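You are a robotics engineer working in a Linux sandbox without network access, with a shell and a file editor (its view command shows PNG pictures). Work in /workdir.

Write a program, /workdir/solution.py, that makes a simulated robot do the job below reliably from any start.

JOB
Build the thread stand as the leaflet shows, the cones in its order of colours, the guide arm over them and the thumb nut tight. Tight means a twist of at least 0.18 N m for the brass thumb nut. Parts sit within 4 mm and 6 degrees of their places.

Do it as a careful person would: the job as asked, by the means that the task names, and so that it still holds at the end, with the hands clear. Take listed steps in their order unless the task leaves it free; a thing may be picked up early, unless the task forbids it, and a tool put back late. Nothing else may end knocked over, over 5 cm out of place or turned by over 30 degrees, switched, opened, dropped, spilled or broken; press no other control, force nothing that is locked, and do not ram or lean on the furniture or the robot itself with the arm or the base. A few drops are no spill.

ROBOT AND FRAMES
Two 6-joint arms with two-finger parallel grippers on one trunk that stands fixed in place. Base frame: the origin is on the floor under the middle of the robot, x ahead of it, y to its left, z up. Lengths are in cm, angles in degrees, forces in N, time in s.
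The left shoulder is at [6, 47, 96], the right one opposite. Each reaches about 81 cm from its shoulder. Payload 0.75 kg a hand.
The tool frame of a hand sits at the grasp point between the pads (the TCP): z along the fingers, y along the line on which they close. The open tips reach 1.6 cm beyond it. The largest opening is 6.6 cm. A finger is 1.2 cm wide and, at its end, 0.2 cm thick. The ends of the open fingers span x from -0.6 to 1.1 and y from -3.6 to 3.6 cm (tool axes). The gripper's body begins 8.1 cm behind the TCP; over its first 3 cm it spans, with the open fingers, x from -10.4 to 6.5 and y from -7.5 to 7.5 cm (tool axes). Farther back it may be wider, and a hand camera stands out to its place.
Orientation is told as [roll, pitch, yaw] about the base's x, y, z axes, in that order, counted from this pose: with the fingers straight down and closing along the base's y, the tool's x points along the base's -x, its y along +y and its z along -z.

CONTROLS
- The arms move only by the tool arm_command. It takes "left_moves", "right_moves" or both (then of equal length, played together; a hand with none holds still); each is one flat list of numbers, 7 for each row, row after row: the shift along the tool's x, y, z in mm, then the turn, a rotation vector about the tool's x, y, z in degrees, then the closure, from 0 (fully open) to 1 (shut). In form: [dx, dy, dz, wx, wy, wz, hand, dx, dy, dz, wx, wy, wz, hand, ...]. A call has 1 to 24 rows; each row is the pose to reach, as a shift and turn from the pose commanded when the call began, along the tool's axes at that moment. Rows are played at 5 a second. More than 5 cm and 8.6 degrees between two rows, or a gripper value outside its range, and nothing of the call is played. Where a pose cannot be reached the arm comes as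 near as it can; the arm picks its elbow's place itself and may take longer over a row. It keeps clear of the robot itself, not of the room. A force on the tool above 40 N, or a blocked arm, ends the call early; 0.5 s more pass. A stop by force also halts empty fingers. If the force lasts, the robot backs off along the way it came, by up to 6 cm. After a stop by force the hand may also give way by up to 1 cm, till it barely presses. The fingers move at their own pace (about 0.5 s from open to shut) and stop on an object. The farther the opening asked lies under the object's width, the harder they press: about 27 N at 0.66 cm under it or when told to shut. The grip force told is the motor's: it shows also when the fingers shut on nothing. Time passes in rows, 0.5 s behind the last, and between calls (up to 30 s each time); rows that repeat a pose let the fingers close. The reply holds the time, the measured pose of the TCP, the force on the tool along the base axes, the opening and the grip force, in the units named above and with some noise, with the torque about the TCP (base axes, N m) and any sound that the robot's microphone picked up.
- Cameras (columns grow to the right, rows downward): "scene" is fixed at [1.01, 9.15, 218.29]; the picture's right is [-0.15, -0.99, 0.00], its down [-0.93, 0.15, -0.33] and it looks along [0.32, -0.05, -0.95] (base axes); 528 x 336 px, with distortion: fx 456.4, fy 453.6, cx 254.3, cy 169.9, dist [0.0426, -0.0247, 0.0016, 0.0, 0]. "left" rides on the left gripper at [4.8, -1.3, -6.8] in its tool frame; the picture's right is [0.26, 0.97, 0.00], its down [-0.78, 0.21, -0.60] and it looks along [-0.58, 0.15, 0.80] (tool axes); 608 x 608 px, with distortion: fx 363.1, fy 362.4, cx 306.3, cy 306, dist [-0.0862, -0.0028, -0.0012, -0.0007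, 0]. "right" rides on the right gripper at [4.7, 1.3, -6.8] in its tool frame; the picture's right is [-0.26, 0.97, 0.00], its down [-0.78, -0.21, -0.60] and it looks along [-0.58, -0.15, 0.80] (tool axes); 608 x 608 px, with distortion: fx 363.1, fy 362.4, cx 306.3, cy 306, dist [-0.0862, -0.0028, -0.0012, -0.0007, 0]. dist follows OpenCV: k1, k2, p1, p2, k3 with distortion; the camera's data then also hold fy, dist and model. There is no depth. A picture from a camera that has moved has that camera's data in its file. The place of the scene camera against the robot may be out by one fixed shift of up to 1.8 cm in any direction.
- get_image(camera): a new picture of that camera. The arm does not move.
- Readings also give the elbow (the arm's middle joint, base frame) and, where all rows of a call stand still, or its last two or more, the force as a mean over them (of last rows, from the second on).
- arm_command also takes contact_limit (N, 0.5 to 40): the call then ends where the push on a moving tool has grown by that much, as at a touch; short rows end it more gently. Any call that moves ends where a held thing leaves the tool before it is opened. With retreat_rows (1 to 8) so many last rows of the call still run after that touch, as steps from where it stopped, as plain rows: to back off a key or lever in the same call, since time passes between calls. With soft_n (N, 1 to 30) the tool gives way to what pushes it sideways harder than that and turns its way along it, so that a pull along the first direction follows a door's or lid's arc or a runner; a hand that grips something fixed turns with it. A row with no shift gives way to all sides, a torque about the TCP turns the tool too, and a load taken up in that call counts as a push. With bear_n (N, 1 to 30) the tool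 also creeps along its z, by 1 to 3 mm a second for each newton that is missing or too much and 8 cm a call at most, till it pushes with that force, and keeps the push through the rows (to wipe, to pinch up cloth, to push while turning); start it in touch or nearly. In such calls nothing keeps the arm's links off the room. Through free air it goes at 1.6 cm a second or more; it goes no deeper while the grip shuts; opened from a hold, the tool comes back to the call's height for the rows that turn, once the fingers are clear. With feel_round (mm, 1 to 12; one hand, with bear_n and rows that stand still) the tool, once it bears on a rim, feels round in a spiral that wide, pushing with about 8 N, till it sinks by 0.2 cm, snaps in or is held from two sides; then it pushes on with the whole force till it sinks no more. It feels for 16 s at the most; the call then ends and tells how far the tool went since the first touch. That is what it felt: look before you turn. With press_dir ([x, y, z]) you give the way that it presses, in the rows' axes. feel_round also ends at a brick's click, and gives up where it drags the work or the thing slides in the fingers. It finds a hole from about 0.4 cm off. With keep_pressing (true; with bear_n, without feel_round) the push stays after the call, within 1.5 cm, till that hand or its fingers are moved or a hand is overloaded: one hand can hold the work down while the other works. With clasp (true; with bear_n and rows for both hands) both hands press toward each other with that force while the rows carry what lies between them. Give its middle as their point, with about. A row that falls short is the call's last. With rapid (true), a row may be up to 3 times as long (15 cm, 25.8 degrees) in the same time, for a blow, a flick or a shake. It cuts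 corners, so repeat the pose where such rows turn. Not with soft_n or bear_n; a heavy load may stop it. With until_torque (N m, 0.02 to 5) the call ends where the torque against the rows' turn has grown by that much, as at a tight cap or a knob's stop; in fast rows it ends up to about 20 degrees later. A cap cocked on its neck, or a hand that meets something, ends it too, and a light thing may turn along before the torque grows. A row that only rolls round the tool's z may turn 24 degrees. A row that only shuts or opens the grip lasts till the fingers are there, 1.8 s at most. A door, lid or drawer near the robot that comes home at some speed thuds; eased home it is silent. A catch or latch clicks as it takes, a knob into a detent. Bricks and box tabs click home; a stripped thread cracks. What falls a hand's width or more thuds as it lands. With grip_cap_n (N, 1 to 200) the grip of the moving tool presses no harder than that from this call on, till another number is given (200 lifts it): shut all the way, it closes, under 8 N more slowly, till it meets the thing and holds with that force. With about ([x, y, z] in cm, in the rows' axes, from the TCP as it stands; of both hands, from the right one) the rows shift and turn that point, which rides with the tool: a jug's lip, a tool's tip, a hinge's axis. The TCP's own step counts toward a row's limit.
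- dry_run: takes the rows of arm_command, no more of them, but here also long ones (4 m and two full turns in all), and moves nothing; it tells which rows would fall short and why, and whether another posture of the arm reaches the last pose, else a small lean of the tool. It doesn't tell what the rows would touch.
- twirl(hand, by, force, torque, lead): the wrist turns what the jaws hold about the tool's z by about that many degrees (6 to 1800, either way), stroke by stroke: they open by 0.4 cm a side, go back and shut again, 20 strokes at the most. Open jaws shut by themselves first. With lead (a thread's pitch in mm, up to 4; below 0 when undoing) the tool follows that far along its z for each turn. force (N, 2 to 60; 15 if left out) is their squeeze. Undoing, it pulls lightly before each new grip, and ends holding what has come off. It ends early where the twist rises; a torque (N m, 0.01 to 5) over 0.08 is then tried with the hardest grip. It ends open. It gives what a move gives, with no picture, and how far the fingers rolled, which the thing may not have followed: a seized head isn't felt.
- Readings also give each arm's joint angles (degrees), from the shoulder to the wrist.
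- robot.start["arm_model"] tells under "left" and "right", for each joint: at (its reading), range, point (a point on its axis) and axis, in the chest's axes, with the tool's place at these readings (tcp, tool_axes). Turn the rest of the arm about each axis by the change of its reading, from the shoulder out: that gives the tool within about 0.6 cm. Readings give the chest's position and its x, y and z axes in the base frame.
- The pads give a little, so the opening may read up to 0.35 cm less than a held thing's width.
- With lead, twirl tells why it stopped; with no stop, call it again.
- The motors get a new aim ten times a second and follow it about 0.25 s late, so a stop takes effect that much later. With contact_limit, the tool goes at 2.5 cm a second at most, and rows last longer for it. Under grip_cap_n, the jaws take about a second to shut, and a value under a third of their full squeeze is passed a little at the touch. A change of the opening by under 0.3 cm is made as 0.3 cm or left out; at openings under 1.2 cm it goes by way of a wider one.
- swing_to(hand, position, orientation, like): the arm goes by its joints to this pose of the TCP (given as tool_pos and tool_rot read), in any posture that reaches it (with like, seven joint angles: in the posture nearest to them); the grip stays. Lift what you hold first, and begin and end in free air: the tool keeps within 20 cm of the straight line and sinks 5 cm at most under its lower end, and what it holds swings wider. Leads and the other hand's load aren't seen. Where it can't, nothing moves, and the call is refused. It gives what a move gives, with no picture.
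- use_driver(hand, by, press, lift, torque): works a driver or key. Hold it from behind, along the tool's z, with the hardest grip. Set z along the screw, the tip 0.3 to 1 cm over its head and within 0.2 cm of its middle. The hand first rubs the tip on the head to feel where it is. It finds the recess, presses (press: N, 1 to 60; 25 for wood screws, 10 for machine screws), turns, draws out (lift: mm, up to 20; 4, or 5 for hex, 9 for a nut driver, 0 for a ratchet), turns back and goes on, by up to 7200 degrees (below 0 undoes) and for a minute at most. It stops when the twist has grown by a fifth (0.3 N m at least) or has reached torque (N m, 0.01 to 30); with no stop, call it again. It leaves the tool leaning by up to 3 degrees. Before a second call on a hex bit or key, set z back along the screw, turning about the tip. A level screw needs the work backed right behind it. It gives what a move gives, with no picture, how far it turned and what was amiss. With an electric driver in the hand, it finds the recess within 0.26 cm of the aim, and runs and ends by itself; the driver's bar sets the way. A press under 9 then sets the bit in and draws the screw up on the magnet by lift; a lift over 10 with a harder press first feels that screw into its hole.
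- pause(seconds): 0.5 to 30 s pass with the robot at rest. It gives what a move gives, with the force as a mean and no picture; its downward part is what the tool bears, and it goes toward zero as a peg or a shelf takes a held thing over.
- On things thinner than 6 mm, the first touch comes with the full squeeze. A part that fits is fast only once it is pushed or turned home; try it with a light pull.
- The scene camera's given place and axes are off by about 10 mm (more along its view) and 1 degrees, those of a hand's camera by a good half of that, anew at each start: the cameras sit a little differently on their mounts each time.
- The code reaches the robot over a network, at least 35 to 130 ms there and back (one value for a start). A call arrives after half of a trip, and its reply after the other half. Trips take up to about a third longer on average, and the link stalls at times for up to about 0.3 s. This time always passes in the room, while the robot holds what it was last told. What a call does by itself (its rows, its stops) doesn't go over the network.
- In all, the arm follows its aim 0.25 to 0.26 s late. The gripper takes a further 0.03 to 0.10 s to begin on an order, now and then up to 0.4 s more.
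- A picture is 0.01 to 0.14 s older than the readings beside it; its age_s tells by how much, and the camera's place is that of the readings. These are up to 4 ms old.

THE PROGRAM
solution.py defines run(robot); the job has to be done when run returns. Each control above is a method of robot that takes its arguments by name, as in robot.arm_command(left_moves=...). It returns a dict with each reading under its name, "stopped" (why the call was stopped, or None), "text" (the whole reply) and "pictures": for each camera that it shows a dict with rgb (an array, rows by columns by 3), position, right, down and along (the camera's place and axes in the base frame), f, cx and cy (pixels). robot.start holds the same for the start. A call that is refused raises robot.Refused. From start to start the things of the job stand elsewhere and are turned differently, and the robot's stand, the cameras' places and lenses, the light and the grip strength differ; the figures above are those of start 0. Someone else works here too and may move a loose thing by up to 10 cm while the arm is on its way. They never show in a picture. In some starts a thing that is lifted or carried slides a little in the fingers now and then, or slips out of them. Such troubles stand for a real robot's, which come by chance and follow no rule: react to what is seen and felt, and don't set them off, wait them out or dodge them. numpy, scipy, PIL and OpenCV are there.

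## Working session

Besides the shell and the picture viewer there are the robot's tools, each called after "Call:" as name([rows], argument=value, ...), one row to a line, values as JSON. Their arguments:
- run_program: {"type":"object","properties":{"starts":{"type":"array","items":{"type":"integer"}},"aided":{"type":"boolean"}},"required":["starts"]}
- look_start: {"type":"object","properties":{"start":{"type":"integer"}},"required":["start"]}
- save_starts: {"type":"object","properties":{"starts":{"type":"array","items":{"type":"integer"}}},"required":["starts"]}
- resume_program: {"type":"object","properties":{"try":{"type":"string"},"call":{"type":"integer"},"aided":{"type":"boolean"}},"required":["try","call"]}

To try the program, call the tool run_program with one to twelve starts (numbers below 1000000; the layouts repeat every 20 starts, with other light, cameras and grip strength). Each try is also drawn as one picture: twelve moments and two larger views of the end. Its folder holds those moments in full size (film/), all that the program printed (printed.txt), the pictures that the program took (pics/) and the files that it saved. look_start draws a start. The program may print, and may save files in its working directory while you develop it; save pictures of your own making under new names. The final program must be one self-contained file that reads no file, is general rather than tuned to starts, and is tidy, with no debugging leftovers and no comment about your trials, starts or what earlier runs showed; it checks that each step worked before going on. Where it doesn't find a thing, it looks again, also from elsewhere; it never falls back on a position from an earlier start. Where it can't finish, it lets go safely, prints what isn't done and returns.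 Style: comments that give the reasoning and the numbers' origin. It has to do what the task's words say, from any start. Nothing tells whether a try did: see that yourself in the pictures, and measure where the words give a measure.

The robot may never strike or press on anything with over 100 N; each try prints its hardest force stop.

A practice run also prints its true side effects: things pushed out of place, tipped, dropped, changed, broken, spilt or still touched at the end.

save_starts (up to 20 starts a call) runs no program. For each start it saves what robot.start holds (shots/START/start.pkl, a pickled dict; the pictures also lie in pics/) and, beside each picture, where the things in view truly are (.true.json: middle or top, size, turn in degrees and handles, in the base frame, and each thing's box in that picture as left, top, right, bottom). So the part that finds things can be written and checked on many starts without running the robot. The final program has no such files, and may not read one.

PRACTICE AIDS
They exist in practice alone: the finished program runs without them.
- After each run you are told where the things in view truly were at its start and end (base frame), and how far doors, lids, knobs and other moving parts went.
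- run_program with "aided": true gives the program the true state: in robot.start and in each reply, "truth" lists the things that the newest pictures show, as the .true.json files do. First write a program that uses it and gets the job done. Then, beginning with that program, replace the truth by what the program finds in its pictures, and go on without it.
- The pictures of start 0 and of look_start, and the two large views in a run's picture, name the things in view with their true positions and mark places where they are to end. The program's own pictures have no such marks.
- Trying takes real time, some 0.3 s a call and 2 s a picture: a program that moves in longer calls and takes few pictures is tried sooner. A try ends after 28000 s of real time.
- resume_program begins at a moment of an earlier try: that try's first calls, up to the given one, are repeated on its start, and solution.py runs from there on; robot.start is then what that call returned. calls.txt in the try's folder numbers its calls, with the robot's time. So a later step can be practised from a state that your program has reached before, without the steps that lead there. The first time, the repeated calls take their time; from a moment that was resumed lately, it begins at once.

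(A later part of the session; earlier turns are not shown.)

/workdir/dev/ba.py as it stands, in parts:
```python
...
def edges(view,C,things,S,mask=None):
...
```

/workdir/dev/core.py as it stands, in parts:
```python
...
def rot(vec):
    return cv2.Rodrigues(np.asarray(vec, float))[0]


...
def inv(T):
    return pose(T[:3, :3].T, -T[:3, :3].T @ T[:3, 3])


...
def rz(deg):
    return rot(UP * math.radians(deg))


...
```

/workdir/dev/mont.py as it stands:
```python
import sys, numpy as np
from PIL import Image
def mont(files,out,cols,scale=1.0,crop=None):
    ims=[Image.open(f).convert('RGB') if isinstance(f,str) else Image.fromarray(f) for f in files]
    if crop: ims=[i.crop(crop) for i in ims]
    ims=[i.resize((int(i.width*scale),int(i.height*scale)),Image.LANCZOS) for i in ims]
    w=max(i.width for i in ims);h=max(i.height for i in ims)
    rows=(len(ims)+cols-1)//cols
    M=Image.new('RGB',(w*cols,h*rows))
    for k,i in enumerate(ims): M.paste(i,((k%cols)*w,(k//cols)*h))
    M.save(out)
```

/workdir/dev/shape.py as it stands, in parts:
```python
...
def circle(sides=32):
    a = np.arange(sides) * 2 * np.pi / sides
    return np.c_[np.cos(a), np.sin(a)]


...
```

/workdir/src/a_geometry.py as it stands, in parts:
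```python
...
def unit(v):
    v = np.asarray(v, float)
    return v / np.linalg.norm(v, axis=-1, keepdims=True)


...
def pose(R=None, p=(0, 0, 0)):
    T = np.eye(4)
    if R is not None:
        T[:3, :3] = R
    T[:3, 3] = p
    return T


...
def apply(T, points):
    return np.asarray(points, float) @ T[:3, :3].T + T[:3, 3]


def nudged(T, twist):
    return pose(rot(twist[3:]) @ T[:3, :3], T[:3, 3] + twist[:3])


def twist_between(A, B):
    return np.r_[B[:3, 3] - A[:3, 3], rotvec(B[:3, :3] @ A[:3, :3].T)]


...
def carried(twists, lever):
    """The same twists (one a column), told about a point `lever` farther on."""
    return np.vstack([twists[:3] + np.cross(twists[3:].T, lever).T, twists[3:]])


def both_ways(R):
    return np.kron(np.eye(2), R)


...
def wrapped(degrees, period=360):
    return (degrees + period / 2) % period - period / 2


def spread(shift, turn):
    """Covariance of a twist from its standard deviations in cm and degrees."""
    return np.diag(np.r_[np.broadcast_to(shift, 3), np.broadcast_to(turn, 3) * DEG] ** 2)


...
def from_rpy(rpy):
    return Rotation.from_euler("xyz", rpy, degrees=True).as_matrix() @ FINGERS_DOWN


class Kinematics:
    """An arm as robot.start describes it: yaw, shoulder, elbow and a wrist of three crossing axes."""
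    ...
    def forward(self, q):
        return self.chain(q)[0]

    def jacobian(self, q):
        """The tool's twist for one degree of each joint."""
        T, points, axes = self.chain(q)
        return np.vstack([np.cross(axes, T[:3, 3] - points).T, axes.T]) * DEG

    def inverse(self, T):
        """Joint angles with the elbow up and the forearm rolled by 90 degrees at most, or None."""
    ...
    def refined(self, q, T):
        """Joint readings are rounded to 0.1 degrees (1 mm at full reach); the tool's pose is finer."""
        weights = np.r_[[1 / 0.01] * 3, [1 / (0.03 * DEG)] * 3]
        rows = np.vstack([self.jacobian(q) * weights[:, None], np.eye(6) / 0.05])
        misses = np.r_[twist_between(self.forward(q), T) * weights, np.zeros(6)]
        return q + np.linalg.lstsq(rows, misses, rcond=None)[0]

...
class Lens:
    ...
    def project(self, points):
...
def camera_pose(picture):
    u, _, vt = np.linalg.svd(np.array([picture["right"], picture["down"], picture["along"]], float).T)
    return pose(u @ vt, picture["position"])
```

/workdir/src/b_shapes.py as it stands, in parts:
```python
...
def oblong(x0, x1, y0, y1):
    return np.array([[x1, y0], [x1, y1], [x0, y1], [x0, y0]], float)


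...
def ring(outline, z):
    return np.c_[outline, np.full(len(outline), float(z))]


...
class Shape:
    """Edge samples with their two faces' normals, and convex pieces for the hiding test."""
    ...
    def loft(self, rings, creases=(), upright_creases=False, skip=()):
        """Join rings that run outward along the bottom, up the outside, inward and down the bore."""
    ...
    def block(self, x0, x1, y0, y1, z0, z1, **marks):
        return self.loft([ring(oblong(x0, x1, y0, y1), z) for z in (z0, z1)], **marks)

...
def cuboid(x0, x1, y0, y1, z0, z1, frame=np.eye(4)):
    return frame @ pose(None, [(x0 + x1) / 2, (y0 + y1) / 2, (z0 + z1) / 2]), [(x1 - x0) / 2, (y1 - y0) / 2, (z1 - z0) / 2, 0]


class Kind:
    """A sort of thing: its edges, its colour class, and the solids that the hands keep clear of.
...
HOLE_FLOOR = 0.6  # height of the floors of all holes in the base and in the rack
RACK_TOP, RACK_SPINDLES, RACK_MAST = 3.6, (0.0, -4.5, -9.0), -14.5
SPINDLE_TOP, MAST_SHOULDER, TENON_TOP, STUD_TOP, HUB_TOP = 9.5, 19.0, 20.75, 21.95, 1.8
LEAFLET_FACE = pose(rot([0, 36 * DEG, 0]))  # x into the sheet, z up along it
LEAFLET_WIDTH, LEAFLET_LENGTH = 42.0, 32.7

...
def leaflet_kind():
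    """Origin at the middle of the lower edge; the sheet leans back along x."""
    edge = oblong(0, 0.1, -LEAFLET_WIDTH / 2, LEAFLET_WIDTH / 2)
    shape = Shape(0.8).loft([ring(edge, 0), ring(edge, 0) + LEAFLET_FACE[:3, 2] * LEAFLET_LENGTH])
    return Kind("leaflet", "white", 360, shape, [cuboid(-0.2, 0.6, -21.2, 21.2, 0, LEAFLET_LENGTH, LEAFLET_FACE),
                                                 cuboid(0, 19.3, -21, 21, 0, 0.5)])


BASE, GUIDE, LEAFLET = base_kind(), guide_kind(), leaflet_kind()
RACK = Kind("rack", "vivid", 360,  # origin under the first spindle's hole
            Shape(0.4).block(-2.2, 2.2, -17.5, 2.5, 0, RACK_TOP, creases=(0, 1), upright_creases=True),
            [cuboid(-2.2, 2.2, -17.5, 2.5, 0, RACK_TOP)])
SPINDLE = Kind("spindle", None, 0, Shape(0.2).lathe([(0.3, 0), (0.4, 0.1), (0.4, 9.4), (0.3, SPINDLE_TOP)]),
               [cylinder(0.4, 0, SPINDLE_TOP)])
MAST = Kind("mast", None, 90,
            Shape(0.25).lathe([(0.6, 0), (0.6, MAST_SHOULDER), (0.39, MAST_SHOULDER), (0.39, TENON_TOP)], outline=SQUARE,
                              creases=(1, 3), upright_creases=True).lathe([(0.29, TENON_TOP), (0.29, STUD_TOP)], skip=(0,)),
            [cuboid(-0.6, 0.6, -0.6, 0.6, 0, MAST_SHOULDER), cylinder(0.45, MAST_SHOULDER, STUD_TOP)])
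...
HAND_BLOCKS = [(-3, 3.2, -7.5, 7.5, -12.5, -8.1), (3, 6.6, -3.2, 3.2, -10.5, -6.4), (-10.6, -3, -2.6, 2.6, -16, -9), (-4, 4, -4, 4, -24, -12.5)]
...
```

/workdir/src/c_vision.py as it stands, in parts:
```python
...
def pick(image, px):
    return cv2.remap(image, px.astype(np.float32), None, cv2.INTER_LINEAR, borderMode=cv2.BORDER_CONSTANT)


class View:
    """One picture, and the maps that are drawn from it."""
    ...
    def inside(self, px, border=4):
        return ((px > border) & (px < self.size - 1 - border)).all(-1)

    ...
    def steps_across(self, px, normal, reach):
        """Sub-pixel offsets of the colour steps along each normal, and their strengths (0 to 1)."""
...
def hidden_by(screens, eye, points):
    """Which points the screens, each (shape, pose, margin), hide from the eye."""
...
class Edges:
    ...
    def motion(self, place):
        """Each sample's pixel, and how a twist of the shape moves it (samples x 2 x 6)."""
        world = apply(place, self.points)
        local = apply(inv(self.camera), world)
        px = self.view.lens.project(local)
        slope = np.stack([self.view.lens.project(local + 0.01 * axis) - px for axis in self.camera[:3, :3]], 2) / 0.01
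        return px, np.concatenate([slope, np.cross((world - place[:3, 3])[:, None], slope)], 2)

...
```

```bash
cd /workdir/src && cat > d_belief.py <<'EOF'
# ---------------------------------------------------------------------------------------------
# Belief: one Kalman filter over the arms' errors and the poses of all things.
# Its frame is the robot's base frame, lowered so that the bench's top is z = 0.
# ---------------------------------------------------------------------------------------------

BENCH_HEIGHT, BENCH_HEIGHT_DOUBT = 74.0, 2.0  # a desk's height; the first picture of the base measures it
STANDING = spread([1, 1, 0.01], [0.1, 0.1, 0])  # the doubts left to a round thing on the bench, for 1 cm


class Belief:
    def __init__(self):
        self.cov, self.owners = np.zeros((0, 0)), []

    def enrol(self, owner, size):
        owner.slot = slice(len(self.cov), len(self.cov) + size)
        self.cov = np.pad(self.cov, (0, size))
        self.owners.append(owner)

    def renew(self, slot, cov, link=None):
        """Give a slot a new value: `link` @ state plus noise of covariance `cov`."""
        link = np.zeros((len(cov), len(self.cov))) if link is None else link
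        across = link @ self.cov
        self.cov[slot, :], self.cov[:, slot] = across, across.T
        self.cov[slot, slot] = across @ link.T + cov

    def blank(self):
        return np.zeros((6, len(self.cov)))

    def absorb(self, relation, seen, information, pull):
        """Take in that a shape was `seen` at a pose; `relation` tells the expected pose and its slope."""
        done = np.zeros(len(self.cov))
        for _ in range(3):  # the first errors are degrees large, so the step is taken anew from where it led
            expected, slope = relation()
            across = self.cov @ slope.T
            gain = across @ np.linalg.inv(np.eye(6) + information @ slope @ across)
            step = gain @ (pull + information @ (twist_between(expected, seen) + slope @ done)) - done
            for owner in self.owners:
                owner.nudge(step[owner.slot])
            done += step
        self.cov -= gain @ information @ across.T
        self.cov = (self.cov + self.cov.T) / 2


class Thing:
    """Something on the bench or in a hand; `place` is then its pose in that hand's frame."""

    def __init__(self, belief, kind, place, doubt, link=None):
        self.belief, self.kind, self.place = belief, kind, place
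        self.holder, self.seat, self.tone = None, None, None
        self.sightings, self.misses = 0, 0
        belief.enrol(self, 6)
        belief.renew(self.slot, doubt, None if link is None else np.pad(link, ((0, 0), (0, 6))))

    def nudge(self, twist):
        self.place = nudged(self.place, twist)

    @property
    def world(self):
        return self.holder.tool @ self.place if self.holder else self.place

    def frame(self, offset=np.eye(4)):
        """The pose of a frame fixed to the thing, and how the filter's state moves it."""
        if self.holder:
            tool, slope = self.holder.frame()
            slope = carried(slope, tool[:3, :3] @ self.place[:3, 3])
        else:
            tool, slope = np.eye(4), self.belief.blank()
        slope[:, self.slot] = both_ways(tool[:3, :3])
        world = tool @ self.place
        return world @ offset, carried(slope, world[:3, :3] @ offset[:3, 3])

    def loosen(self, doubt):
        self.belief.cov[self.slot, self.slot] += doubt


class ArmModel:
    """Where a hand and its camera truly are, given what the motors read.

    The errors are joint zeros (degrees), the shift and lean of the arm's mount, a remainder that changes
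    as the arm moves on, and the camera's seat. Their sizes follow the robot's data sheet."""
    ZEROS, MOUNT, REST, SEAT = slice(0, 6), slice(6, 12), slice(12, 18), slice(18, 24)
    REMAINDER = spread(0.05, 0.1)

    def __init__(self, belief, start, side):
        self.belief, self.side, self.kin = belief, side, Kinematics(start, side)
        self.errors = np.zeros(24)
        self.errors[8] = -BENCH_HEIGHT
        belief.enrol(self, 24)
        cov = np.zeros((24, 24))
        cov[self.ZEROS, self.ZEROS] = np.diag(np.array([0.9, 0.9, 0.9, 2.7, 2.7, 2.7]) ** 2)
        cov[self.MOUNT, self.MOUNT] = spread(0.4, [0.35, 0.35, 0])
        cov[self.REST, self.REST] = self.REMAINDER
        cov[self.SEAT, self.SEAT] = spread([0.35, 0.35, 0.85], 0.35)
        belief.renew(self.slot, cov)
        self.q = np.array(start[side + "_joint angles"])[Kinematics.JOINTS]
        self.take_readings(start)
        self.seat = inv(self.read) @ camera_pose(start["pictures"][side])

    def nudge(self, step):
        self.errors += step

    def take_readings(self, reply):
        self.width = reply[self.side + "_width"]
        self.read_at(pose(from_rpy(reply[self.side + "_tool_rot"]), reply[self.side + "_tool_pos"]),
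                     np.array(reply[self.side + "_joint angles"])[Kinematics.JOINTS])

    def read_at(self, read, q):
        q = self.kin.refined(q, read)
        # What the model leaves unexplained stays much the same nearby, and is new some 25 degrees on.
        kept = math.exp(-np.linalg.norm(q - self.q) / 25)
        rest = np.arange(self.slot.start, self.slot.stop)[self.REST]
        link = self.belief.blank()
        link[:, rest] = kept * np.eye(6)
        self.belief.renew(slice(rest[0], rest[-1] + 1), (1 - kept ** 2) * self.REMAINDER, link)
        self.errors[self.REST] *= kept
        zeros = np.arange(self.slot.start, self.slot.stop)[self.ZEROS]
        self.belief.cov[zeros, zeros] += (1 - kept) * 0.03 ** 2
        self.read, self.q = read, q

    def mount(self):
        about = pose(None, self.kin.shoulder)
        return nudged(about, self.errors[self.MOUNT]) @ inv(about)

    def true_pose(self, q):
        return nudged(self.mount() @ self.kin.forward(q + self.errors[self.ZEROS]), self.errors[self.REST])

    def joints_for(self, T):
        """The readings at which the tool is truly at T, or None if that is out of reach."""
        q = self.kin.inverse(inv(self.mount()) @ nudged(T, -self.errors[self.REST]))
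        return None if q is None else q

    @property
    def tool(self):
        return self.true_pose(self.q)

    def frame(self):
        tool, slope = self.tool, self.belief.blank()
        slope[:, self.slot][:, self.ZEROS] = self.kin.jacobian(self.q + self.errors[self.ZEROS])
        slope[:, self.slot][:, self.MOUNT] = carried(np.eye(6), tool[:3, 3] - apply(self.mount(), self.kin.shoulder))
        slope[:, self.slot][:, self.REST] = np.eye(6)
        return tool, slope

    def camera_seat(self):
        return self.seat @ nudged(np.eye(4), self.errors[self.SEAT])

    def camera_frame(self):
        tool, slope = self.frame()
        camera = tool @ self.camera_seat()
        slope = carried(slope, camera[:3, 3] - tool[:3, 3])
        slope[:, self.slot][:, self.SEAT] = both_ways(camera[:3, :3])
        return camera, slope

    def fingers(self, tool):
        return [(shape, tool @ pose(None, [0, side * self.width / 2, 0])) for shape, side in zip(FINGERS, (1, -1))]


EOF
cat > e_scene.py <<'EOF'
# ---------------------------------------------------------------------------------------------
# The scene: finding things, and keeping track of them from picture to picture
# ---------------------------------------------------------------------------------------------

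CELL = 0.4  # cm; the maps of the bench cover what the arms can reach in front of the robot
GRID = np.stack(np.meshgrid(np.arange(18, 86, CELL), np.arange(-66, 60, CELL), indexing="ij"), -1)
# For each kind that is found by its colour: how many there are, and the height at which it is widest.
SOUGHT = {BASE: (1, 1.0), RACK: (1, 2.2), CONE: (3, 4.0), DISH: (3, 0.5), SLEEVE: (3, 1.6), GUIDE: (1, 0.8), NUT: (1, 0.9)}
# How far a fitted outline may be off because the model is simpler than the thing (cm, degrees).
ROUGHNESS = {LEAFLET: spread(0.2, 0.4), CONE: spread(0.05, 0.4), RACK: spread(0.04, 0.2)}
FINE = spread(0.015, 0.08)


def footprint(kind, yaw, grow=0.0):
    """The kind's solids from above as a mask on the grid's cells, with its origin in the middle."""
    half = int((np.linalg.norm(kind.shape.points[:, :2], axis=1).max() + 2.5) / CELL)
    cells = np.stack(np.meshgrid(*[np.arange(-half, half + 1) * CELL] * 2, indexing="ij"), -1) @ rz(yaw)[:2, :2]
    gaps = [np.linalg.norm(np.maximum(np.abs(cells - frame[:2, 3]) - size[:2], 0), axis=2) - size[3] for frame, size in kind.solids]
    return (np.min(gaps, 0) <= grow).astype(np.float32)


class Shot:
    """A picture with the arm that took it, and what it showed."""

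    def __init__(self, arm, view):
        self.arm, self.view, self.fits = arm, view, {}
        self.seen, self.missed = set(), set()

    @property
    def camera(self):
        return self.arm.tool @ self.arm.camera_seat()

    def pixels(self, points):
        return self.view.lens.project(apply(inv(self.camera), points))


class Scene:
    def __init__(self, belief, arms):
        self.belief, self.arms, self.things = belief, arms, []
        self.rng = np.random.default_rng(0)
        self.bench_colour = {}
        self.bare = np.zeros(GRID.shape[:2], bool)  # cells that have been seen as bare bench
        heights = np.ix_([arm.slot.start + 8 for arm in arms], [arm.slot.start + 8 for arm in arms])
        belief.cov[heights] += BENCH_HEIGHT_DOUBT ** 2

    def all(self, kind):
        return [thing for thing in self.things if thing.kind is kind]

    def one(self, kind):
        return max(self.all(kind), key=lambda thing: thing.sightings, default=None)

    def add(self, kind, place, doubt, link=None):
        self.things.append(Thing(self.belief, kind, place, doubt, link))
        return self.things[-1]

    def screens(self, shot, but=None):
        """All that can hide a thing. Margins cover what is rough in the hands' shapes and places."""
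        screens = [(thing.kind.shape, thing.world, 0.03) for thing in self.things if thing is not but]
        for arm in self.arms:
            own = arm is shot.arm
            screens += [(shape, place, 0.08 if own else 0.35) for shape, place in arm.fingers(arm.tool)]
            screens += [] if own else [(HAND, arm.tool, 0.5)]
        return screens

    def develop(self, arm, picture):
        """Make a shot of a picture: mask the fingers and find the bench's colour in it."""
        arm.read_at(camera_pose(picture) @ inv(arm.seat), arm.q)
        shot = Shot(arm, View(picture))
        view, camera = shot.view, shot.camera
        for shape, place in arm.fingers(arm.tool):
            for _, _, corners in shape.pieces:
                between = np.vstack([corners + s * (np.roll(corners, 4, 0) - corners) for s in (0, 0.25, 0.5)])
                outline = cv2.convexHull(shot.pixels(apply(place, between)).astype(np.int32))
                cv2.fillConvexPoly(view.free, outline, 0)
        view.free = cv2.erode(view.free, np.ones((9, 9)))
        ground = ring(GRID[::4, ::4].reshape(-1, 2), 0)
        ground = ground[(ground[:, 0] > 25) & (ground[:, 0] < 60) & (np.abs(ground[:, 1]) < 35)]
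        ground = ground[view.inside(shot.pixels(ground))]
        ground = ground[~hidden_by(self.screens(shot), camera[:3, 3], ground)]
        if len(ground) > 30:
            colours = pick(view.rgb, shot.pixels(ground)[None])[0]
            colours = colours[(colours.min(1) > 0.75 * colours.max(1)) & (colours.min(1) > 60)]
            if len(colours) > 30:
                self.bench_colour[arm] = np.median(colours, 0)
        view.bench_colour = self.bench_colour.get(arm, view.bench_colour)
        return shot

    def fit(self, shot, frame, shape, paint, screens, roughness):
        """Fit a shape at `frame`; gives the fit and a function that takes it into the belief."""
        camera = shot.camera

        def relation():
            (place, slope), (now, camera_slope) = frame(), shot.arm.camera_frame()
            return camera @ inv(now) @ place, slope - carried(camera_slope, place[:3, 3] - now[:3, 3])

        place, slope = relation()
        fit = Fit(shot.view, camera, shape, paint, place, slope @ self.belief.cov @ slope.T + roughness, screens, self.rng)

        def accept():
            damping = np.linalg.inv(np.eye(6) + fit.information @ roughness)
            self.belief.absorb(relation, fit.place, damping @ fit.information, damping @ fit.pull)

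        return fit, accept

    def seat_camera(self, shot):
        """The open fingers, in the camera's own picture, tell how it sits on the hand."""
        shape = Shape()
        for tip, side in zip(FINGER_TIPS, (1, -1)):
            shape.loft(np.reshape(tip.pieces[0][2], (2, 4, 3)) + [0, side * shot.arm.width / 2, 0], skip=(0,))
        fit, accept = self.fit(shot, shot.arm.frame, shape, "black", [], spread(0.06, 0.4))
        shot.fits["fingers"] = fit
        if fit.support > 0.45 and fit.contrast > 0.4:
            accept()
            return True
        return False

    def measure(self, shot, thing, strict=False):
        """Look for a thing where it is expected. A thing that is new has to show more plainly."""
        kind = thing.kind
        fit, accept = self.fit(shot, thing.frame, kind.shape, kind.paint, self.screens(shot, thing), ROUGHNESS.get(kind, FINE))
        shot.fits[thing] = fit
        if strict:
            plain = fit.support > 0.55 and fit.contrast > 0.45 and fit.share > 0.55
        else:
            plain = fit.support > 0.5 or (fit.support > 0.4 and (fit.contrast > 0.4 or not kind.paint))
        if plain and fit.surprise < 5 and (fit.blur < 8 or fit.share > 0.3):
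            accept()
            shot.seen.add(thing)
            thing.sightings, thing.misses = thing.sightings + 1, 0
            return True
        if fit.in_view and fit.share > 0.55:
            shot.missed.add(thing)
            thing.misses += 1
        return False

    def track(self, shot):
        """Big fixed things go first: they pin the camera down, which narrows the search for the rest."""
        order = {BASE: 0, RACK: 1, LEAFLET: 3, SPINDLE: 4, MAST: 4}
        for thing in sorted(self.things, key=lambda thing: order.get(thing.kind, 2)):
            self.measure(shot, thing)

    def from_above(self, shot, height, image):
        """An image laid onto the level plane at a height, and where that plane is in plain view."""
        px = shot.pixels(np.dstack([GRID, np.full(GRID.shape[:2], height)]))
        return pick(image, px), pick(shot.view.free, px) * shot.view.inside(px)

    def guesses(self, shot, kind):
        """Poses at which a patch of the kind's colour has about its footprint, the best first."""
        height = SOUGHT[kind][1]
        paint, clear = self.from_above(shot, height, shot.view.paint(kind.paint))
        cells = np.argwhere(clear * paint > 0.2)
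        known = [(thing.kind.shape, thing.world, 0.3) for thing in self.things if not thing.misses]
        taken = cells[hidden_by(known, shot.camera[:3, 3], ring(GRID[tuple(cells.T)], height))]
        clear[tuple(taken.T)] = 0
        evidence = (2 * paint - 1) * clear
        yaws = np.arange(0, kind.symmetry or 1, 6)
        scores = []
        for yaw in yaws:
            inner, outer = footprint(kind, yaw, -0.3 * (not kind.symmetry)), footprint(kind, yaw, 2.2) - footprint(kind, yaw, 0.9)
            scores.append(cv2.filter2D(evidence, -1, 0.6 * inner / inner.sum() - 0.4 * outer / outer.sum(), borderType=cv2.BORDER_CONSTANT))
        scores, found = np.array(scores), []
        while len(found) < SOUGHT[kind][0] + 3 and scores.max() > 0.4:
            k, i, j = np.unravel_index(scores.argmax(), scores.shape)
            found.append(pose(rz(yaws[k]), [*GRID[i, j], 0]))
            near = np.linalg.norm(GRID - GRID[i, j], axis=2) < max(kind.shape.radius * 0.8, 2)
            scores[np.abs(wrapped(yaws - yaws[k])) < 40] *= ~near
        return found

    def discover(self, shot, kind):
        """Add the things of a kind that this picture shows and that aren't known yet."""
        for guess in self.guesses(shot, kind):
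            if sum(not thing.misses for thing in self.all(kind)) >= SOUGHT[kind][0]:
                break
            # The guess was made through this camera, so it shares the camera's errors.
            camera, slope = shot.arm.camera_frame()
            link = carried(slope, guess[:3, 3] - camera[:3, 3])
            ray = guess[:3, 3] - camera[:3, 3]
            link[:2] -= np.outer(ray[:2] / ray[2], link[2])
            link[2:5] = 0
            link[5] *= bool(kind.symmetry)
            reach = 0.4 + 0.2 * kind.shape.radius
            thing = self.add(kind, guess, spread([reach, reach, 0.01], [0.1, 0.1, 5 * bool(kind.symmetry)]), link)
            if not self.measure(shot, thing, strict=True):
                self.things.remove(thing)
                shot.missed.discard(thing)


EOF
cat > /workdir/dev/lib.py <<'EOF'
import glob,pickle,os,sys,time,json
from PIL import Image
SRC=sorted(glob.glob('/workdir/src/*.py'))
for _f in SRC: exec(compile(open(_f).read(),_f,'exec'))
from mont import mont
np.set_printoptions(precision=2,suppress=True,linewidth=170)
def rundir(tag): return sorted(glob.glob(f'/workdir/runs/{tag}'+('' if 'start' in tag else '*')))[0]
def load(tag):
    d=rundir(tag); log=pickle.load(open(d+'/log.pkl','rb'))
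    files=sorted(glob.glob(d+'/pics/*.png'),key=lambda f:int(os.path.basename(f).split('_')[0]))
    files=[f for f in files if not os.path.basename(f).startswith('000')]; k=0
    for c in log[0][2].get('pictures',{}): log[0][2]['pictures'][c]['file']=f'{d}/pics/000_{c}.png'
    for name,kw,r in log[1:]:
        for c,p in (r.get('pictures') or {}).items():
            if k<len(files): p['file']=files[k]
            k+=1
    return log
def withrgb(p):
    p=dict(p); p['rgb']=np.array(Image.open(p['file']).convert('RGB')); return p
def overlay(shot,scale=1,crop=None,extra=()):
    im=cv2.resize(shot.view.rgb.astype(np.uint8),None,fx=scale,fy=scale,interpolation=cv2.INTER_CUBIC)
    for t,f in shot.fits.items():
        if not hasattr(f,'edges'): continue
        ok=t in shot.seen or t=='fingers'
        for p,s in zip(f.edges.motion(f.place)[0],f.edges.support):
            cv2.circle(im,tuple(np.round(((p+.5)*scale-.5)*8).astype(int)),6,((0,255,0) if s>.4 else (255,0,0)) if ok else (0,120,255),-1,cv2.LINE_AA,3)
    for P,c in extra:
        for p in shot.pixels(P): cv2.circle(im,tuple(np.round(((p+.5)*scale-.5)*8).astype(int)),6,c,-1,cv2.LINE_AA,3)
    im=im[::-1,::-1]
    if crop: im=im[int(crop[1]*scale):int(crop[3]*scale),int(crop[0]*scale):int(crop[2]*scale)]
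    return np.ascontiguousarray(im)
NAMES={'spindle':SPINDLE,'cone dish':DISH,'tapered sleeve':SLEEVE,'overlock cone':CONE,'square mast':MAST,'brass thumb nut':NUT,'thread guide arm':GUIDE,'thread stand leaflet':LEAFLET}
def truth_places(truth):
    out=[]
    for t in truth:
        if t['name'] not in NAMES: continue
        k=NAMES[t['name']]; c=np.array(t['centre'][:2]+[t['foot_top_z'][0]-74]); R=np.eye(3)
        if k is GUIDE: R=rz(t['yaw']+90); c=c+R@[2.75,0,0]
        if k is LEAFLET: R=rz(t['yaw']+90); c=c-R@[9.65,0,0]
        out.append((k,pose(R,c)))
        if k is MAST: out+=[(BASE,pose(None,c+[-5.5,34.5,-.6])),(RACK,pose(None,c+[0,14.5,-.6]))]
    return out
EOF
cat > /workdir/dev/s1.py <<'EOF'
from lib import *
def survey(tag,show=False,verbose=True):
    log=load(tag); start=log[0][2]; B=Belief(); arms={s:ArmModel(B,start,s) for s in('left','right')}; sc=Scene(B,list(arms.values())); ims=[]
    for name,kw,r in log[1:]:
        if 'left_width' in r:
            for a in arms.values(): a.take_readings(r)
        for c,p in (r.get('pictures') or {}).items():
            if c=='scene': continue
            t0=time.time(); p=withrgb(p); a=arms[c]
            shot=sc.develop(a,p); sc.seat_camera(shot); ff=shot.fits['fingers']; shot=sc.develop(a,p); shot.fits['fingers']=ff
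            sc.track(shot); t1=time.time()
            if not sc.all(BASE): sc.discover(shot,BASE)
            if sc.all(BASE):
                if not sc.all(LEAFLET):
                    T,S=sc.one(BASE).frame(pose(None,[11,2,0])); l=sc.add(LEAFLET,T,spread([2,6,.01],[.1,.1,2]),S)
                    if not sc.measure(shot,l): sc.things.remove(l)
                for k in SOUGHT:
                    if len(sc.all(k))<SOUGHT[k][0]: sc.discover(shot,k)
            if verbose: print(os.path.basename(p['file']),'%.1f %.1f'%(t1-t0,time.time()-t1),' '.join('%s%s %.2f/%.2f/%.0f/%.1f'%('+' if t in shot.seen else '-',t if t=='fingers' else t.kind.name[:4],f.support,f.contrast,f.blur,getattr(f,'surprise',9)) for t,f in shot.fits.items() if f.in_view and (t not in shot.seen or verbose>1)))
            if show: ims.append(overlay(shot))
    tr=truth_places(start['truth']); b=sc.one(BASE).place; tb=[T for k,T in tr if k is BASE][0]; A=tb@inv(b); out=[]
    for t in sc.things:
        c=[T for k,T in tr if k is t.kind]
        if not c: continue
        e=min((twist_between(T,A@t.place) for T in c),key=lambda e:np.linalg.norm(e[:3])); out.append('%s(%d) %.2f,%.2f'%(t.kind.name[:4],t.sightings,e[0],e[1])+(',%.1f'%(e[5]/DEG) if t.kind.symmetry else ''))
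    print(tag,len(sc.things),'base off',twist_between(tb,b)[:3],' '.join(out))
    return sc,ims
if __name__=='__main__':
    sc,ims=survey(sys.argv[1],True,2); mont([ims[i] for i in (0,1,4,6,8,11)],'../v/a.png',3,.85)
EOF
cd /workdir/dev; export OMP_NUM_THREADS=1 OPENBLAS_NUM_THREADS=1; python s1.py 006_start33
```

```text
008_left.png 0.4 3.3 -fingers 0.45/0.45/30/1.7 +base 0.65/0.70/42/1.1 +leaf 0.50/0.21/50/2.0 +cone 0.76/0.78/23/3.2 +cone 0.72/0.76/19/1.6 +dish 0.71/0.96/12/0.1 +dish 0.75/0.85/15/0.5 +dish 0.70/0.93/11/0.3 +slee 0.78/0.87/12/1.0 -slee 0.23/0.40/9/1.4 -slee 0.23/0.30/14/0.8 -slee 0.23/0.21/14/1.1 -slee 0.21/0.31/14/0.2 -slee 0.22/0.30/14/2.1 +thum 0.61/0.58/10/0.8
012_left.png 1.0 1.6 -fingers 0.38/0.37/30/2.9 +base 0.63/0.71/6/2.8 +cone 0.77/0.88/4/1.4 +cone 0.75/0.59/2/0.9 +dish 0.69/0.99/1/0.5 +dish 0.73/0.98/1/1.0 +dish 0.70/0.96/1/0.3 -leaf 0.47/0.47/3/5.6 -rack 0.62/0.64/19/1.1 -cone 0.29/0.20/12/1.0 -cone 0.77/0.99/16/0.9 -cone 0.00/0.00/21/9.0 +slee 0.72/0.97/6/1.1 -slee 0.00/0.00/6/9.0 +slee 0.71/0.95/7/1.4 -guid 0.64/0.94/15/0.4 -guid 0.30/0.11/16/2.8
015_left.png 0.9 1.1 -fingers 0.15/0.03/23/1.6 +base 0.75/0.61/4/0.3 +cone 0.76/1.00/2/0.6 +cone 0.74/0.70/2/0.5 +dish 0.72/0.99/1/0.4 +dish 0.75/0.97/1/0.4 +dish 0.71/0.96/1/0.3 +thum 0.67/1.00/1/0.4 +leaf 0.61/0.69/4/2.8 +cone 0.71/0.78/16/0.5
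019_left.png 1.0 0.9 -fingers 0.23/0.01/20/3.2 +base 0.66/0.39/3/0.9 +cone 0.74/0.91/2/1.2 +dish 0.76/1.00/1/0.5 +dish 0.75/0.99/1/0.3 +cone 0.74/0.72/2/0.7 +leaf 0.63/0.73/5/1.8
022_left.png 1.2 1.3 -fingers 0.31/0.19/19/2.1 +base 0.61/0.37/3/1.4 +cone 0.75/0.79/2/0.7 +cone 0.73/0.77/2/0.7 +dish 0.76/1.00/1/0.2 +dish 0.71/0.95/1/0.4 +dish 0.75/0.99/1/0.4 +slee 0.79/0.91/1/0.3 +slee 0.76/1.00/2/0.3 +slee 0.72/0.93/1/1.0 +cone 0.76/0.73/2/0.5 +leaf 0.64/0.48/4/1.9 +rack 0.73/0.81/20/0.6 +guid 0.70/0.64/21/0.5
026_left.png 0.9 0.0 -fingers 0.52/0.49/12/1.8 +base 0.63/0.65/2/1.8 +rack 0.73/0.93/2/0.2 +cone 0.74/0.85/2/1.1 +dish 0.73/1.00/1/0.9 +dish 0.71/0.98/1/0.4 +slee 0.73/0.93/1/0.2 +cone 0.74/0.79/1/0.3 +guid 0.52/0.08/2/0.2 +leaf 0.65/0.68/4/4.1
031_right.png 1.1 0.0 -fingers 0.78/0.99/31/1.9 +base 0.67/0.68/35/2.2 +rack 0.72/0.88/2/0.3 +dish 0.70/0.98/2/1.1 +dish 0.72/0.88/1/0.6 +slee 0.79/1.00/1/0.2 +thum 0.62/1.00/1/0.6 +slee 0.74/0.89/1/0.5 +slee 0.72/0.86/1/0.4 +guid 0.64/0.49/1/0.5 +leaf 0.68/0.54/3/2.7
034_right.png 0.9 0.0 -fingers 0.79/1.00/6/0.8 +base 0.68/0.71/3/1.2 +rack 0.75/0.94/2/0.9 +slee 0.78/1.00/1/0.7 +thum 0.75/1.00/1/0.4 +slee 0.67/0.77/1/0.5 +slee 0.71/0.96/1/0.4 +guid 0.67/0.57/1/1.0 -leaf 0.48/0.36/3/3.3
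038_right.png 0.8 0.0 -fingers 0.43/0.50/5/3.9 +base 0.74/0.53/2/0.3 +rack 0.74/0.92/1/0.3 +slee 0.79/0.93/1/0.2 +thum 0.74/1.00/1/0.2 +slee 0.73/0.85/1/0.3 +guid 0.72/0.88/1/0.8 +leaf 0.72/0.83/4/2.6
041_right.png 0.8 0.0 -fingers 0.78/0.96/5/0.4 +base 0.70/0.64/3/0.7 +rack 0.74/0.74/1/0.6 +slee 0.79/0.99/1/0.4 +slee 0.78/0.91/1/0.5 +guid 0.73/1.00/1/1.0 +leaf 0.78/0.57/3/1.9
045_right.png 0.8 0.0 -fingers 0.78/0.95/5/0.3 +base 0.63/0.40/2/0.8 +rack 0.78/0.93/1/1.1 +cone 0.70/0.76/1/0.4 +dish 0.62/0.96/1/0.5 +dish 0.63/0.96/1/0.5 +slee 0.78/1.00/1/0.9 +slee 0.78/0.98/1/0.3 +cone 0.71/0.75/1/0.4 +guid 0.69/0.74/1/0.8 +leaf 0.61/0.27/3/3.6
048_right.png 0.9 0.0 -fingers 0.79/1.00/5/0.3 +base 0.67/0.76/2/0.7 +rack 0.71/0.87/1/0.3 +dish 0.67/0.79/1/0.4 +dish 0.69/0.86/1/0.2 +slee 0.67/0.89/1/0.3 +slee 0.72/0.81/1/0.3 +cone 0.66/0.67/1/0.5 +guid 0.67/0.47/1/0.4 +leaf 0.63/0.66/3/3.8
006_start33 14 base off [ 0.88  0.46 -0.  ] base(12) 0.00,0.00,0.0 leaf(10) 0.15,-0.12,-0.1 cone(4) 0.05,0.01 cone(7) -0.01,0.00 dish(9) 0.01,-0.02 dish(5) -0.01,-0.04 dish(8) -0.00,-0.02 slee(5) -0.00,-0.01 thum(5) 0.01,-0.05 slee(8) -0.06,0.05 slee(8) -0.03,-0.00 cone(6) -0.02,-0.01 rack(8) 0.01,0.01,0.0 guid(8) -0.02,-0.02,-0.3
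```

View /workdir/v/a.png

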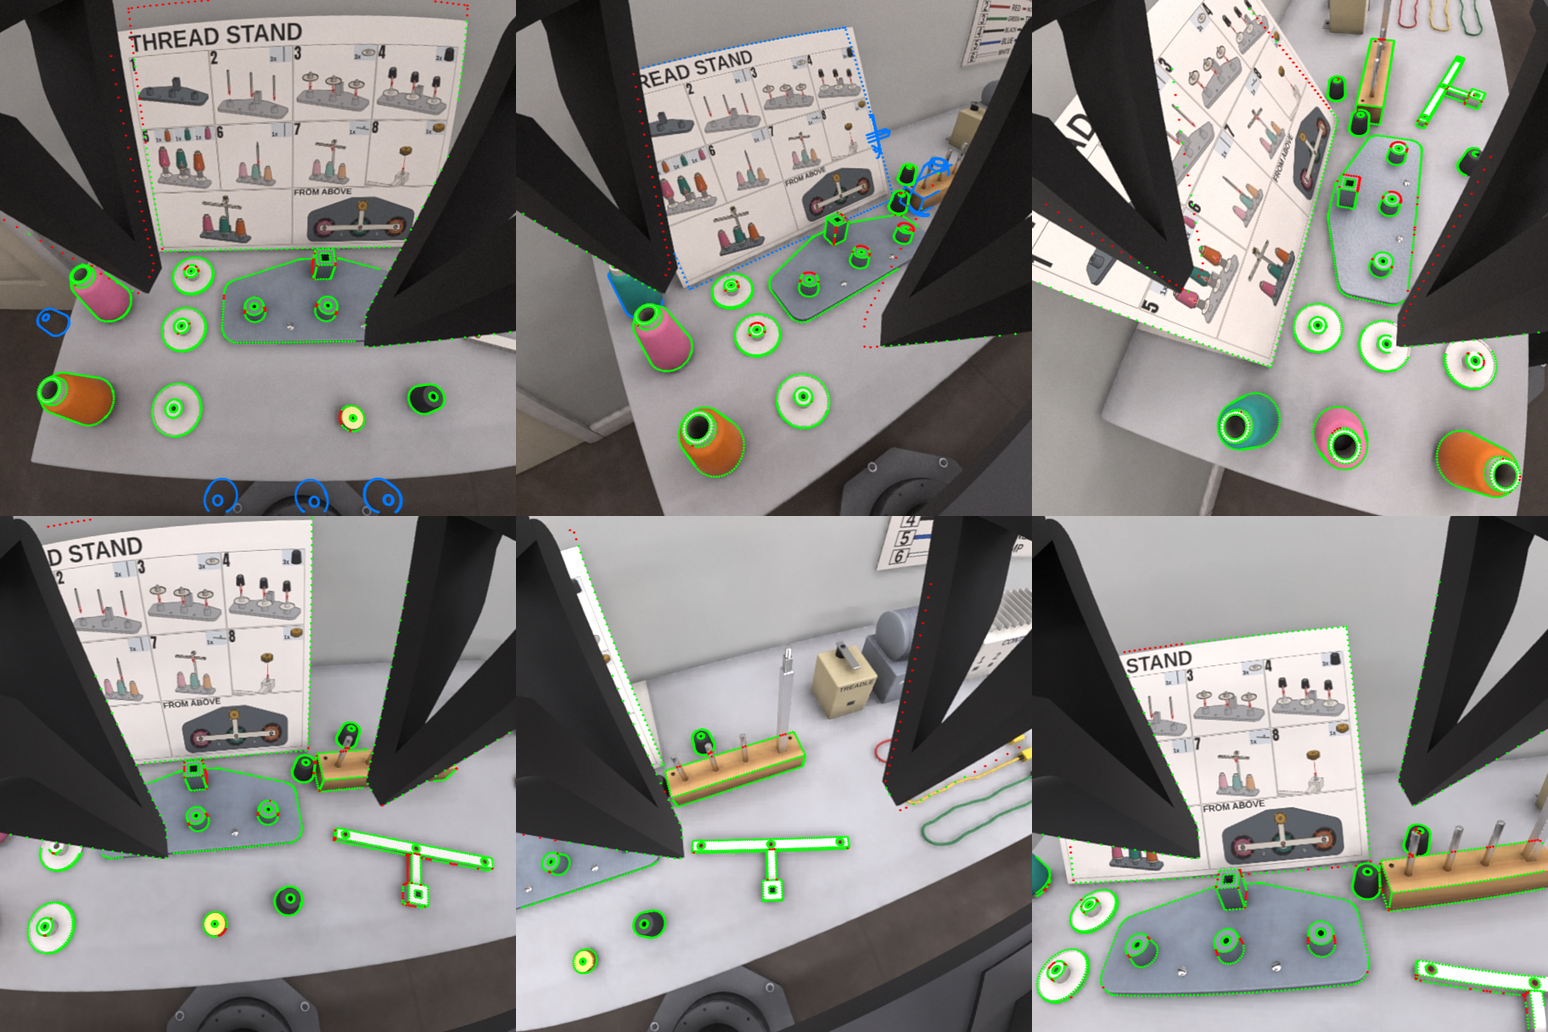

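```bash
cd /workdir/src && python - <<'EOF'
import re
s=open('e_scene.py').read()
old=s[s.index("    def develop(self, arm, picture):"):s.index("    def fit(self, shot, frame")]
new='''    def develop(self, arm, picture):
        """Make a shot of a picture: find the bench's colour in it, and mask the fingers."""
        arm.read_at(camera_pose(picture) @ inv(arm.seat), arm.q)
        shot = Shot(arm, View(picture))
        view = shot.view
        ground = ring(GRID[::4, ::4].reshape(-1, 2), 0)
        ground = ground[(ground[:, 0] > 25) & (ground[:, 0] < 60) & (np.abs(ground[:, 1]) < 35)]
        ground = ground[view.inside(shot.pixels(ground))]
        ground = ground[~hidden_by(self.screens(shot), shot.camera[:3, 3], ground)]
        if len(ground) > 30:
            colours = pick(view.rgb, shot.pixels(ground)[None])[0]
            colours = colours[(colours.min(1) > 0.75 * colours.max(1)) & (colours.min(1) > 60)]
            if len(colours) > 30:
                self.bench_colour[arm] = np.median(colours, 0)
        view.bench_colour = self.bench_colour.get(arm, view.bench_colour)
        if arm.seatings < 3 and arm.width > 6:
            arm.seatings += self.seat_camera(shot)
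            view.maps.clear()
        for shape, place in arm.fingers(arm.tool):
            for _, _, corners in shape.pieces:
                between = np.vstack([corners + s * (np.roll(corners, 4, 0) - corners) for s in (0, 0.25, 0.5)])
                cv2.fillConvexPoly(view.free, cv2.convexHull(shot.pixels(apply(place, between)).astype(np.int32)), 0)
        view.free = cv2.erode(view.free, np.ones((7, 7)))
        return shot

'''
s=s.replace(old,new).replace("if fit.support > 0.45 and fit.contrast > 0.4:","if fit.support > 0.6 and fit.contrast > 0.6:")
open('e_scene.py','w').write(s)
s=open('d_belief.py').read()
s=s.replace("        self.errors = np.zeros(24)\n","        self.errors, self.seatings = np.zeros(24), 0\n")
open('d_belief.py','w').write(s)
s=open('../dev/s1.py').read()
s=s.replace("shot=sc.develop(a,p); sc.seat_camera(shot); ff=shot.fits['fingers']; shot=sc.develop(a,p); shot.fits['fingers']=ff","shot=sc.develop(a,p)")
s=s.replace("if not sc.all(LEAFLET):","if not sc.all(LEAFLET) and leaf:").replace("verbose=True):","verbose=True,leaf=True):").replace("if show: ims.append(overlay(shot))","shot.C=shot.camera; shot.B=sc.one(BASE).place if sc.all(BASE) else None; shot.scr=sc.screens(shot); shots.append(shot)\n            if show: ims.append(overlay(shot))").replace("ims=[]\n","ims=[]; shots=sc.shots=[]\n")
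open('../dev/s1.py','w').write(s)
EOF
cd /workdir/dev; export OMP_NUM_THREADS=1 OPENBLAS_NUM_THREADS=1; cat > s2.py <<'EOF'
from s1 import *
from scipy.optimize import least_squares
data=[]
for st in (23,26,32,33,35,37):
    tag=f'006_start{st}'; sc,_=survey(tag,False,False,False); tr=truth_places(load(tag)[0][2]['truth']); tb=[T for k,T in tr if k is BASE][0]; tl=[T for k,T in tr if k is LEAFLET][0]
    print('   seat',[ (a.seatings,np.round(a.errors[18:21],2)) for a in sc.arms])
    for s in sc.shots[2:]: data.append((st,s,s.B@inv(tb)@tl))
def pts(p):
    x0,z0,x1,z1,w=p; t=np.linspace(0.02,.98,30)[:,None]; c=np.array([[x0,-w,z0],[x0,w,z0],[x1,w,z1],[x1,-w,z1]])
    return np.vstack([c[i]+t*(c[(i+1)%4]-c[i]) for i in range(4)]),np.repeat(np.roll(c,-1,0)-c,30,0)
p=np.array([0,0.2,18.8,26.2,21.]); off={st:np.zeros(3) for st,_,_ in data}; sts=list(off)
def place(T,o): return T@pose(rz(o[2]),[o[0],o[1],0])
for reach in (12,8,6,4,3,3):
    obs=[]
    for st,s,T in data:
        P,D=pts(p); W=apply(place(T,off[st]),P); px=s.view.lens.project(apply(inv(s.C),W)); d=s.view.lens.project(apply(inv(s.C),W+0.001*D@T[:3,:3].T))-px; n=unit(np.c_[d[:,1],-d[:,0]])
        k=s.view.inside(px)&~hidden_by(s.scr,s.C[:3,3],W)
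        if k.sum()<5: continue
        o,g=s.view.steps_across(px[k],n[k],reach); wh=s.view.paint('white'); cen=s.view.lens.project(apply(inv(s.C)@T,[9,0,13])); nn=n[k]*np.sign(((px[k]-cen)*n[k]).sum(1))[:,None]
        q=px[k][:,None]+o[...,None]*n[k][:,None]; g=g*(0.1+np.clip(pick(wh,q-2*nn[:,None])-pick(wh,q+2.5*nn[:,None]),0,1))
        j=g.argmax(1); good=g.max(1)>.3; obs.append((st,s,T,np.flatnonzero(k)[good],q[np.arange(len(j)),j][good],n[k][good]))
    def f(x):
        P,_=pts(x[:5]); return np.concatenate([((s.view.lens.project(apply(inv(s.C)@place(T,x[5+3*sts.index(st):][:3]),P[i]))-q)*n).sum(1) for st,s,T,i,q,n in obs]+[x[5:]*np.tile([10,10,1],6)])
    r=least_squares(f,np.r_[p,np.concatenate([off[s] for s in sts])],loss='cauchy',f_scale=reach/4); p=r.x[:5]; off={s:r.x[5+3*i:8+3*i] for i,s in enumerate(sts)}
    print(p,np.median(np.abs(r.fun)),len(r.fun))
print(off, np.hypot(p[2]-p[0],p[3]-p[1]), np.degrees(np.arctan2(p[2]-p[0],p[3]-p[1])))
EOF
python s2.py
```

```text
006_start23 13 base off [-0.13  0.11 -0.  ] base(10) 0.00,0.00,0.0 cone(7) -0.04,-0.01 cone(7) -0.03,-0.02 dish(8) -0.01,-0.03 dish(8) 0.03,-0.05 dish(8) -0.04,0.02 slee(9) 0.01,-0.00 slee(7) -0.02,-0.03 thum(8) -0.03,-0.02 rack(9) -0.02,-14.96,-180.0 cone(6) -0.06,-0.06 slee(8) -0.02,0.03 guid(4) 0.07,0.06,-0.3
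   seat [(3, array([ 0.35, -0.38, -0.87])), (3, array([0.13, 0.43, 0.78]))]
006_start26 13 base off [ 0.1  -0.01 -0.  ] base(11) 0.00,0.00,0.0 cone(1) 0.03,0.04 cone(1) 0.03,0.05 dish(8) 0.04,0.03 dish(8) 0.03,0.01 slee(8) -0.05,-0.01 slee(8) -0.05,0.05 rack(9) 0.02,-14.99,-180.0 cone(7) 0.03,-0.02 dish(8) 0.04,0.03 slee(5) 0.01,-0.05 thum(5) 0.05,-0.08 guid(3) -0.07,-0.00,-0.4
   seat [(3, array([ 0.14,  0.01, -0.57])), (3, array([-0.51,  0.36,  0.29]))]
006_start32 13 base off [ 0.06  0.27 -0.  ] base(12) 0.00,0.00,0.0 cone(6) 0.05,-0.02 cone(7) 0.00,-0.01 dish(8) 0.06,-0.05 dish(8) -0.04,-0.08 dish(9) 0.05,-0.00 slee(8) 0.01,0.04 slee(6) -0.03,0.07 slee(9) -0.05,0.03 cone(6) -0.03,-0.01 thum(8) 0.03,0.02 guid(2) 30.12,43.70,-85.2 rack(8) 0.00,-14.97,-179.9
   seat [(3, array([-0.16, -0.65, -0.17])), (3, array([ 0.24, -0.03, -0.32]))]
006_start33 13 base off [ 0.8   0.49 -0.  ] base(12) 0.00,0.00,0.0 cone(4) 0.03,0.02 cone(7) -0.01,0.01 dish(9) 0.01,-0.01 dish(8) 0.01,-0.02 dish(5) -0.02,-0.03 slee(5) -0.02,-0.01 slee(8) -0.05,0.05 slee(8) -0.03,0.00 cone(6) -0.01,-0.00 thum(4) 0.03,-0.02 rack(8) 0.01,0.02,0.0 guid(7) -0.02,-0.01,-0.3
   seat [(3, array([-0.  ,  0.1 ,  0.24])), (3, array([0.51, 0.08, 0.13]))]
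006_start35 13 base off [-0.16 -0.14 -0.  ] base(10) 0.00,0.00,0.0 cone(7) 0.05,-0.05 cone(8) 0.02,0.01 dish(8) 0.05,0.00 dish(7) 0.02,-0.02 dish(8) -0.02,-0.02 slee(7) -0.06,-0.05 slee(9) -0.01,0.02 cone(6) 0.03,-0.03 rack(7) -0.01,-15.01,-180.0 slee(7) -0.05,-0.03 guid(7) 0.01,-0.03,0.3 thum(6) -0.05,-0.06
   seat [(3, array([0.  , 0.11, 0.52])), (3, array([ 0.31, -0.17, -0.52]))]
006_start37 13 base off [-0.31  0.02 -0.  ] base(12) 0.00,0.00,0.0 cone(8) -0.01,0.00 cone(8) 0.03,0.05 cone(5) 0.01,-0.07 dish(4) -0.03,0.06 dish(7) -0.01,0.00 slee(5) -0.04,0.03 slee(4) -0.01,0.04 slee(4) 0.01,-0.03 dish(6) 0.00,0.02 guid(2) 33.20,42.71,-8.3 rack(8) 0.00,-14.99,180.0 thum(3) 0.02,-0.02
   seat [(3, array([-0.4 , -0.36,  0.23])), (3, array([-0.11,  0.32, -0.45]))]
[-0.03  0.53 15.06 26.46 21.02] 0.22853433479706745 2947
[-0.02  0.5  15.08 26.45 21.02] 0.1824523829692552 3102
[-0.02  0.5  15.08 26.45 21.02] 0.17651468491051314 3090
[-0.03  0.49 15.07 26.45 21.02] 0.1706029768727195 3038
[-0.03  0.49 15.07 26.45 21.02] 0.16769473334766494 3038
[-0.03  0.49 15.07 26.45 21.02] 0.16829385993147927 3038
{23: array([ 0.04, -0.02,  0.16]), 26: array([ 0.  , -0.09,  0.41]), 32: array([-0.01,  0.  , -0.01]), 33: array([-0.02, -0.01,  0.02]), 35: array([ 0.  , -0.01, -0.06]), 37: array([-0.01, -0.06,  0.33])} 30.032148904083986 30.181231237391717
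```

```bash
cd /workdir/src && python - <<'EOF'
s=open('b_shapes.py').read()
s=s.replace("LEAFLET_FACE = pose(rot([0, 36 * DEG, 0]))  # x into the sheet, z up along it\nLEAFLET_WIDTH, LEAFLET_LENGTH = 42.0, 32.7","LEAFLET_FACE = pose(rot([0, 30.2 * DEG, 0]), [0, 0, 0.5])  # x into the sheet, z up along it\nLEAFLET_WIDTH, LEAFLET_LENGTH = 42.0, 30.0")
s=s.replace("loft([ring(edge, 0), ring(edge, 0) + LEAFLET_FACE[:3, 2] * LEAFLET_LENGTH])","loft([ring(edge, 0.5), ring(edge, 0.5) + LEAFLET_FACE[:3, 2] * LEAFLET_LENGTH])").replace("oblong(0, 0.1, -LEAFLET_WIDTH","oblong(-0.03, 0.03, -LEAFLET_WIDTH")
s=s.replace("RACK_TOP, RACK_SPINDLES, RACK_MAST = 3.6, (0.0, -4.5, -9.0), -14.5","RACK_TOP, RACK_SPINDLES, RACK_MAST = 3.6, (7.5, 3.0, -1.5), -7.0")
old=s[s.index('RACK = Kind('):s.index('SPINDLE = Kind(')]
s=s.replace(old,'''RACK = Kind("rack", "vivid", 180, Shape(0.4).block(-2.2, 2.2, -10, 10, 0, RACK_TOP, creases=(0, 1), upright_creases=True),
            [cuboid(-2.2, 2.2, -10, 10, 0, RACK_TOP)])
''')
open('b_shapes.py','w').write(s)
s=open('e_scene.py').read()
s=s.replace("LEAFLET: spread(0.2, 0.4)","LEAFLET: spread(0.06, 0.15)")
open('e_scene.py','w').write(s)
s=open('../dev/lib.py').read()
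s=s.replace("c+[0,14.5,-.6]","c+[0,7,-.6]")
open('../dev/lib.py','w').write(s)
EOF
cd /workdir/dev; export OMP_NUM_THREADS=1 OPENBLAS_NUM_THREADS=1; cat > s3.py <<'EOF'
from s1 import *
log=load('004_start9'); start=log[0][2]; B=Belief(); arms={s:ArmModel(B,start,s) for s in('left','right')}; sc=Scene(B,list(arms.values()))
for k,T in truth_places(start['truth']): sc.add(k,T,spread([.04,.04,.01],[.1,.1,.3*bool(k.symmetry)] if k not in (SPINDLE,MAST) else [.8,.8,1*bool(k.symmetry)]))
ims=[]
for lg in (log,load('005_start9')):
  for name,kw,r in lg:
    if 'left_width' in r:
        for a in arms.values(): a.take_readings(r)
    for c,p in (r.get('pictures') or {}).items():
        if c=='scene': continue
        f=os.path.basename(p['file']); shot=sc.develop(arms[c],withrgb(p)); sc.track(shot)
        print(f[:5],' '.join('%s%s %.2f/%.2f/%.0f/%.1f'%('+' if t in shot.seen else '-',t if t=='fingers' else t.kind.name[:4],f.support,f.contrast,f.blur,getattr(f,'surprise',9)) for t,f in shot.fits.items() if f.in_view and t!='fingers' and (t not in shot.seen and f.share>.3 or getattr(f,'surprise',9)>3 and t in shot.seen)))
        if lg is not log and f[:3] in ('102','105','107','063','070','090'):
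            a=arms['right']; H=Shape(.5)
            for b in HAND_BLOCKS: H.block(*b)
            ex=[(apply(a.tool,H.points),(255,255,0))]+[(apply(T,s.points),(0,255,255)) for s,T in a.fingers(a.tool)]
            shot.view.rgb=255*(shot.view.rgb/255)**.6
            ims.append(overlay(shot,2,(200,40,520,360),ex) if f[0]=='1' else overlay(shot,1,None,[(apply(T,s.points),(0,255,255)) for s,T in arms[c].fingers(arms[c].tool)]))
mont(ims,'../v/a.png',3,.85)
for a in arms.values(): print(a.errors, np.sqrt(np.diag(B.cov)[a.slot]))
EOF
python s3.py | grep -v '^[0-9_lr]* $'
```

```text
068_r +mast 0.64/0.00/1/3.1
[  0.42   0.13  -0.23  -1.41   2.29  -2.13   0.62  -0.11 -74.08   0.     0.     0.    -0.     0.01  -0.02  -0.     0.    -0.     0.03   0.    -0.01   0.     0.01   0.  ] [0.09 0.19 0.1  0.08 0.07 0.22 0.05 0.05 0.05 0.   0.   0.   0.04 0.03 0.04 0.   0.   0.   0.03 0.02 0.03 0.   0.   0.  ]
[ -0.53   0.22  -0.28   1.37  -0.57  -4.22  -0.26  -0.12 -73.87   0.     0.     0.    -0.     0.    -0.     0.     0.     0.    -0.27   0.57  -0.28  -0.     0.01   0.  ] [0.11 0.18 0.12 0.1  0.09 0.23 0.06 0.05 0.06 0.   0.   0.   0.05 0.05 0.05 0.   0.   0.   0.03 0.03 0.03 0.   0.   0.  ]
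```

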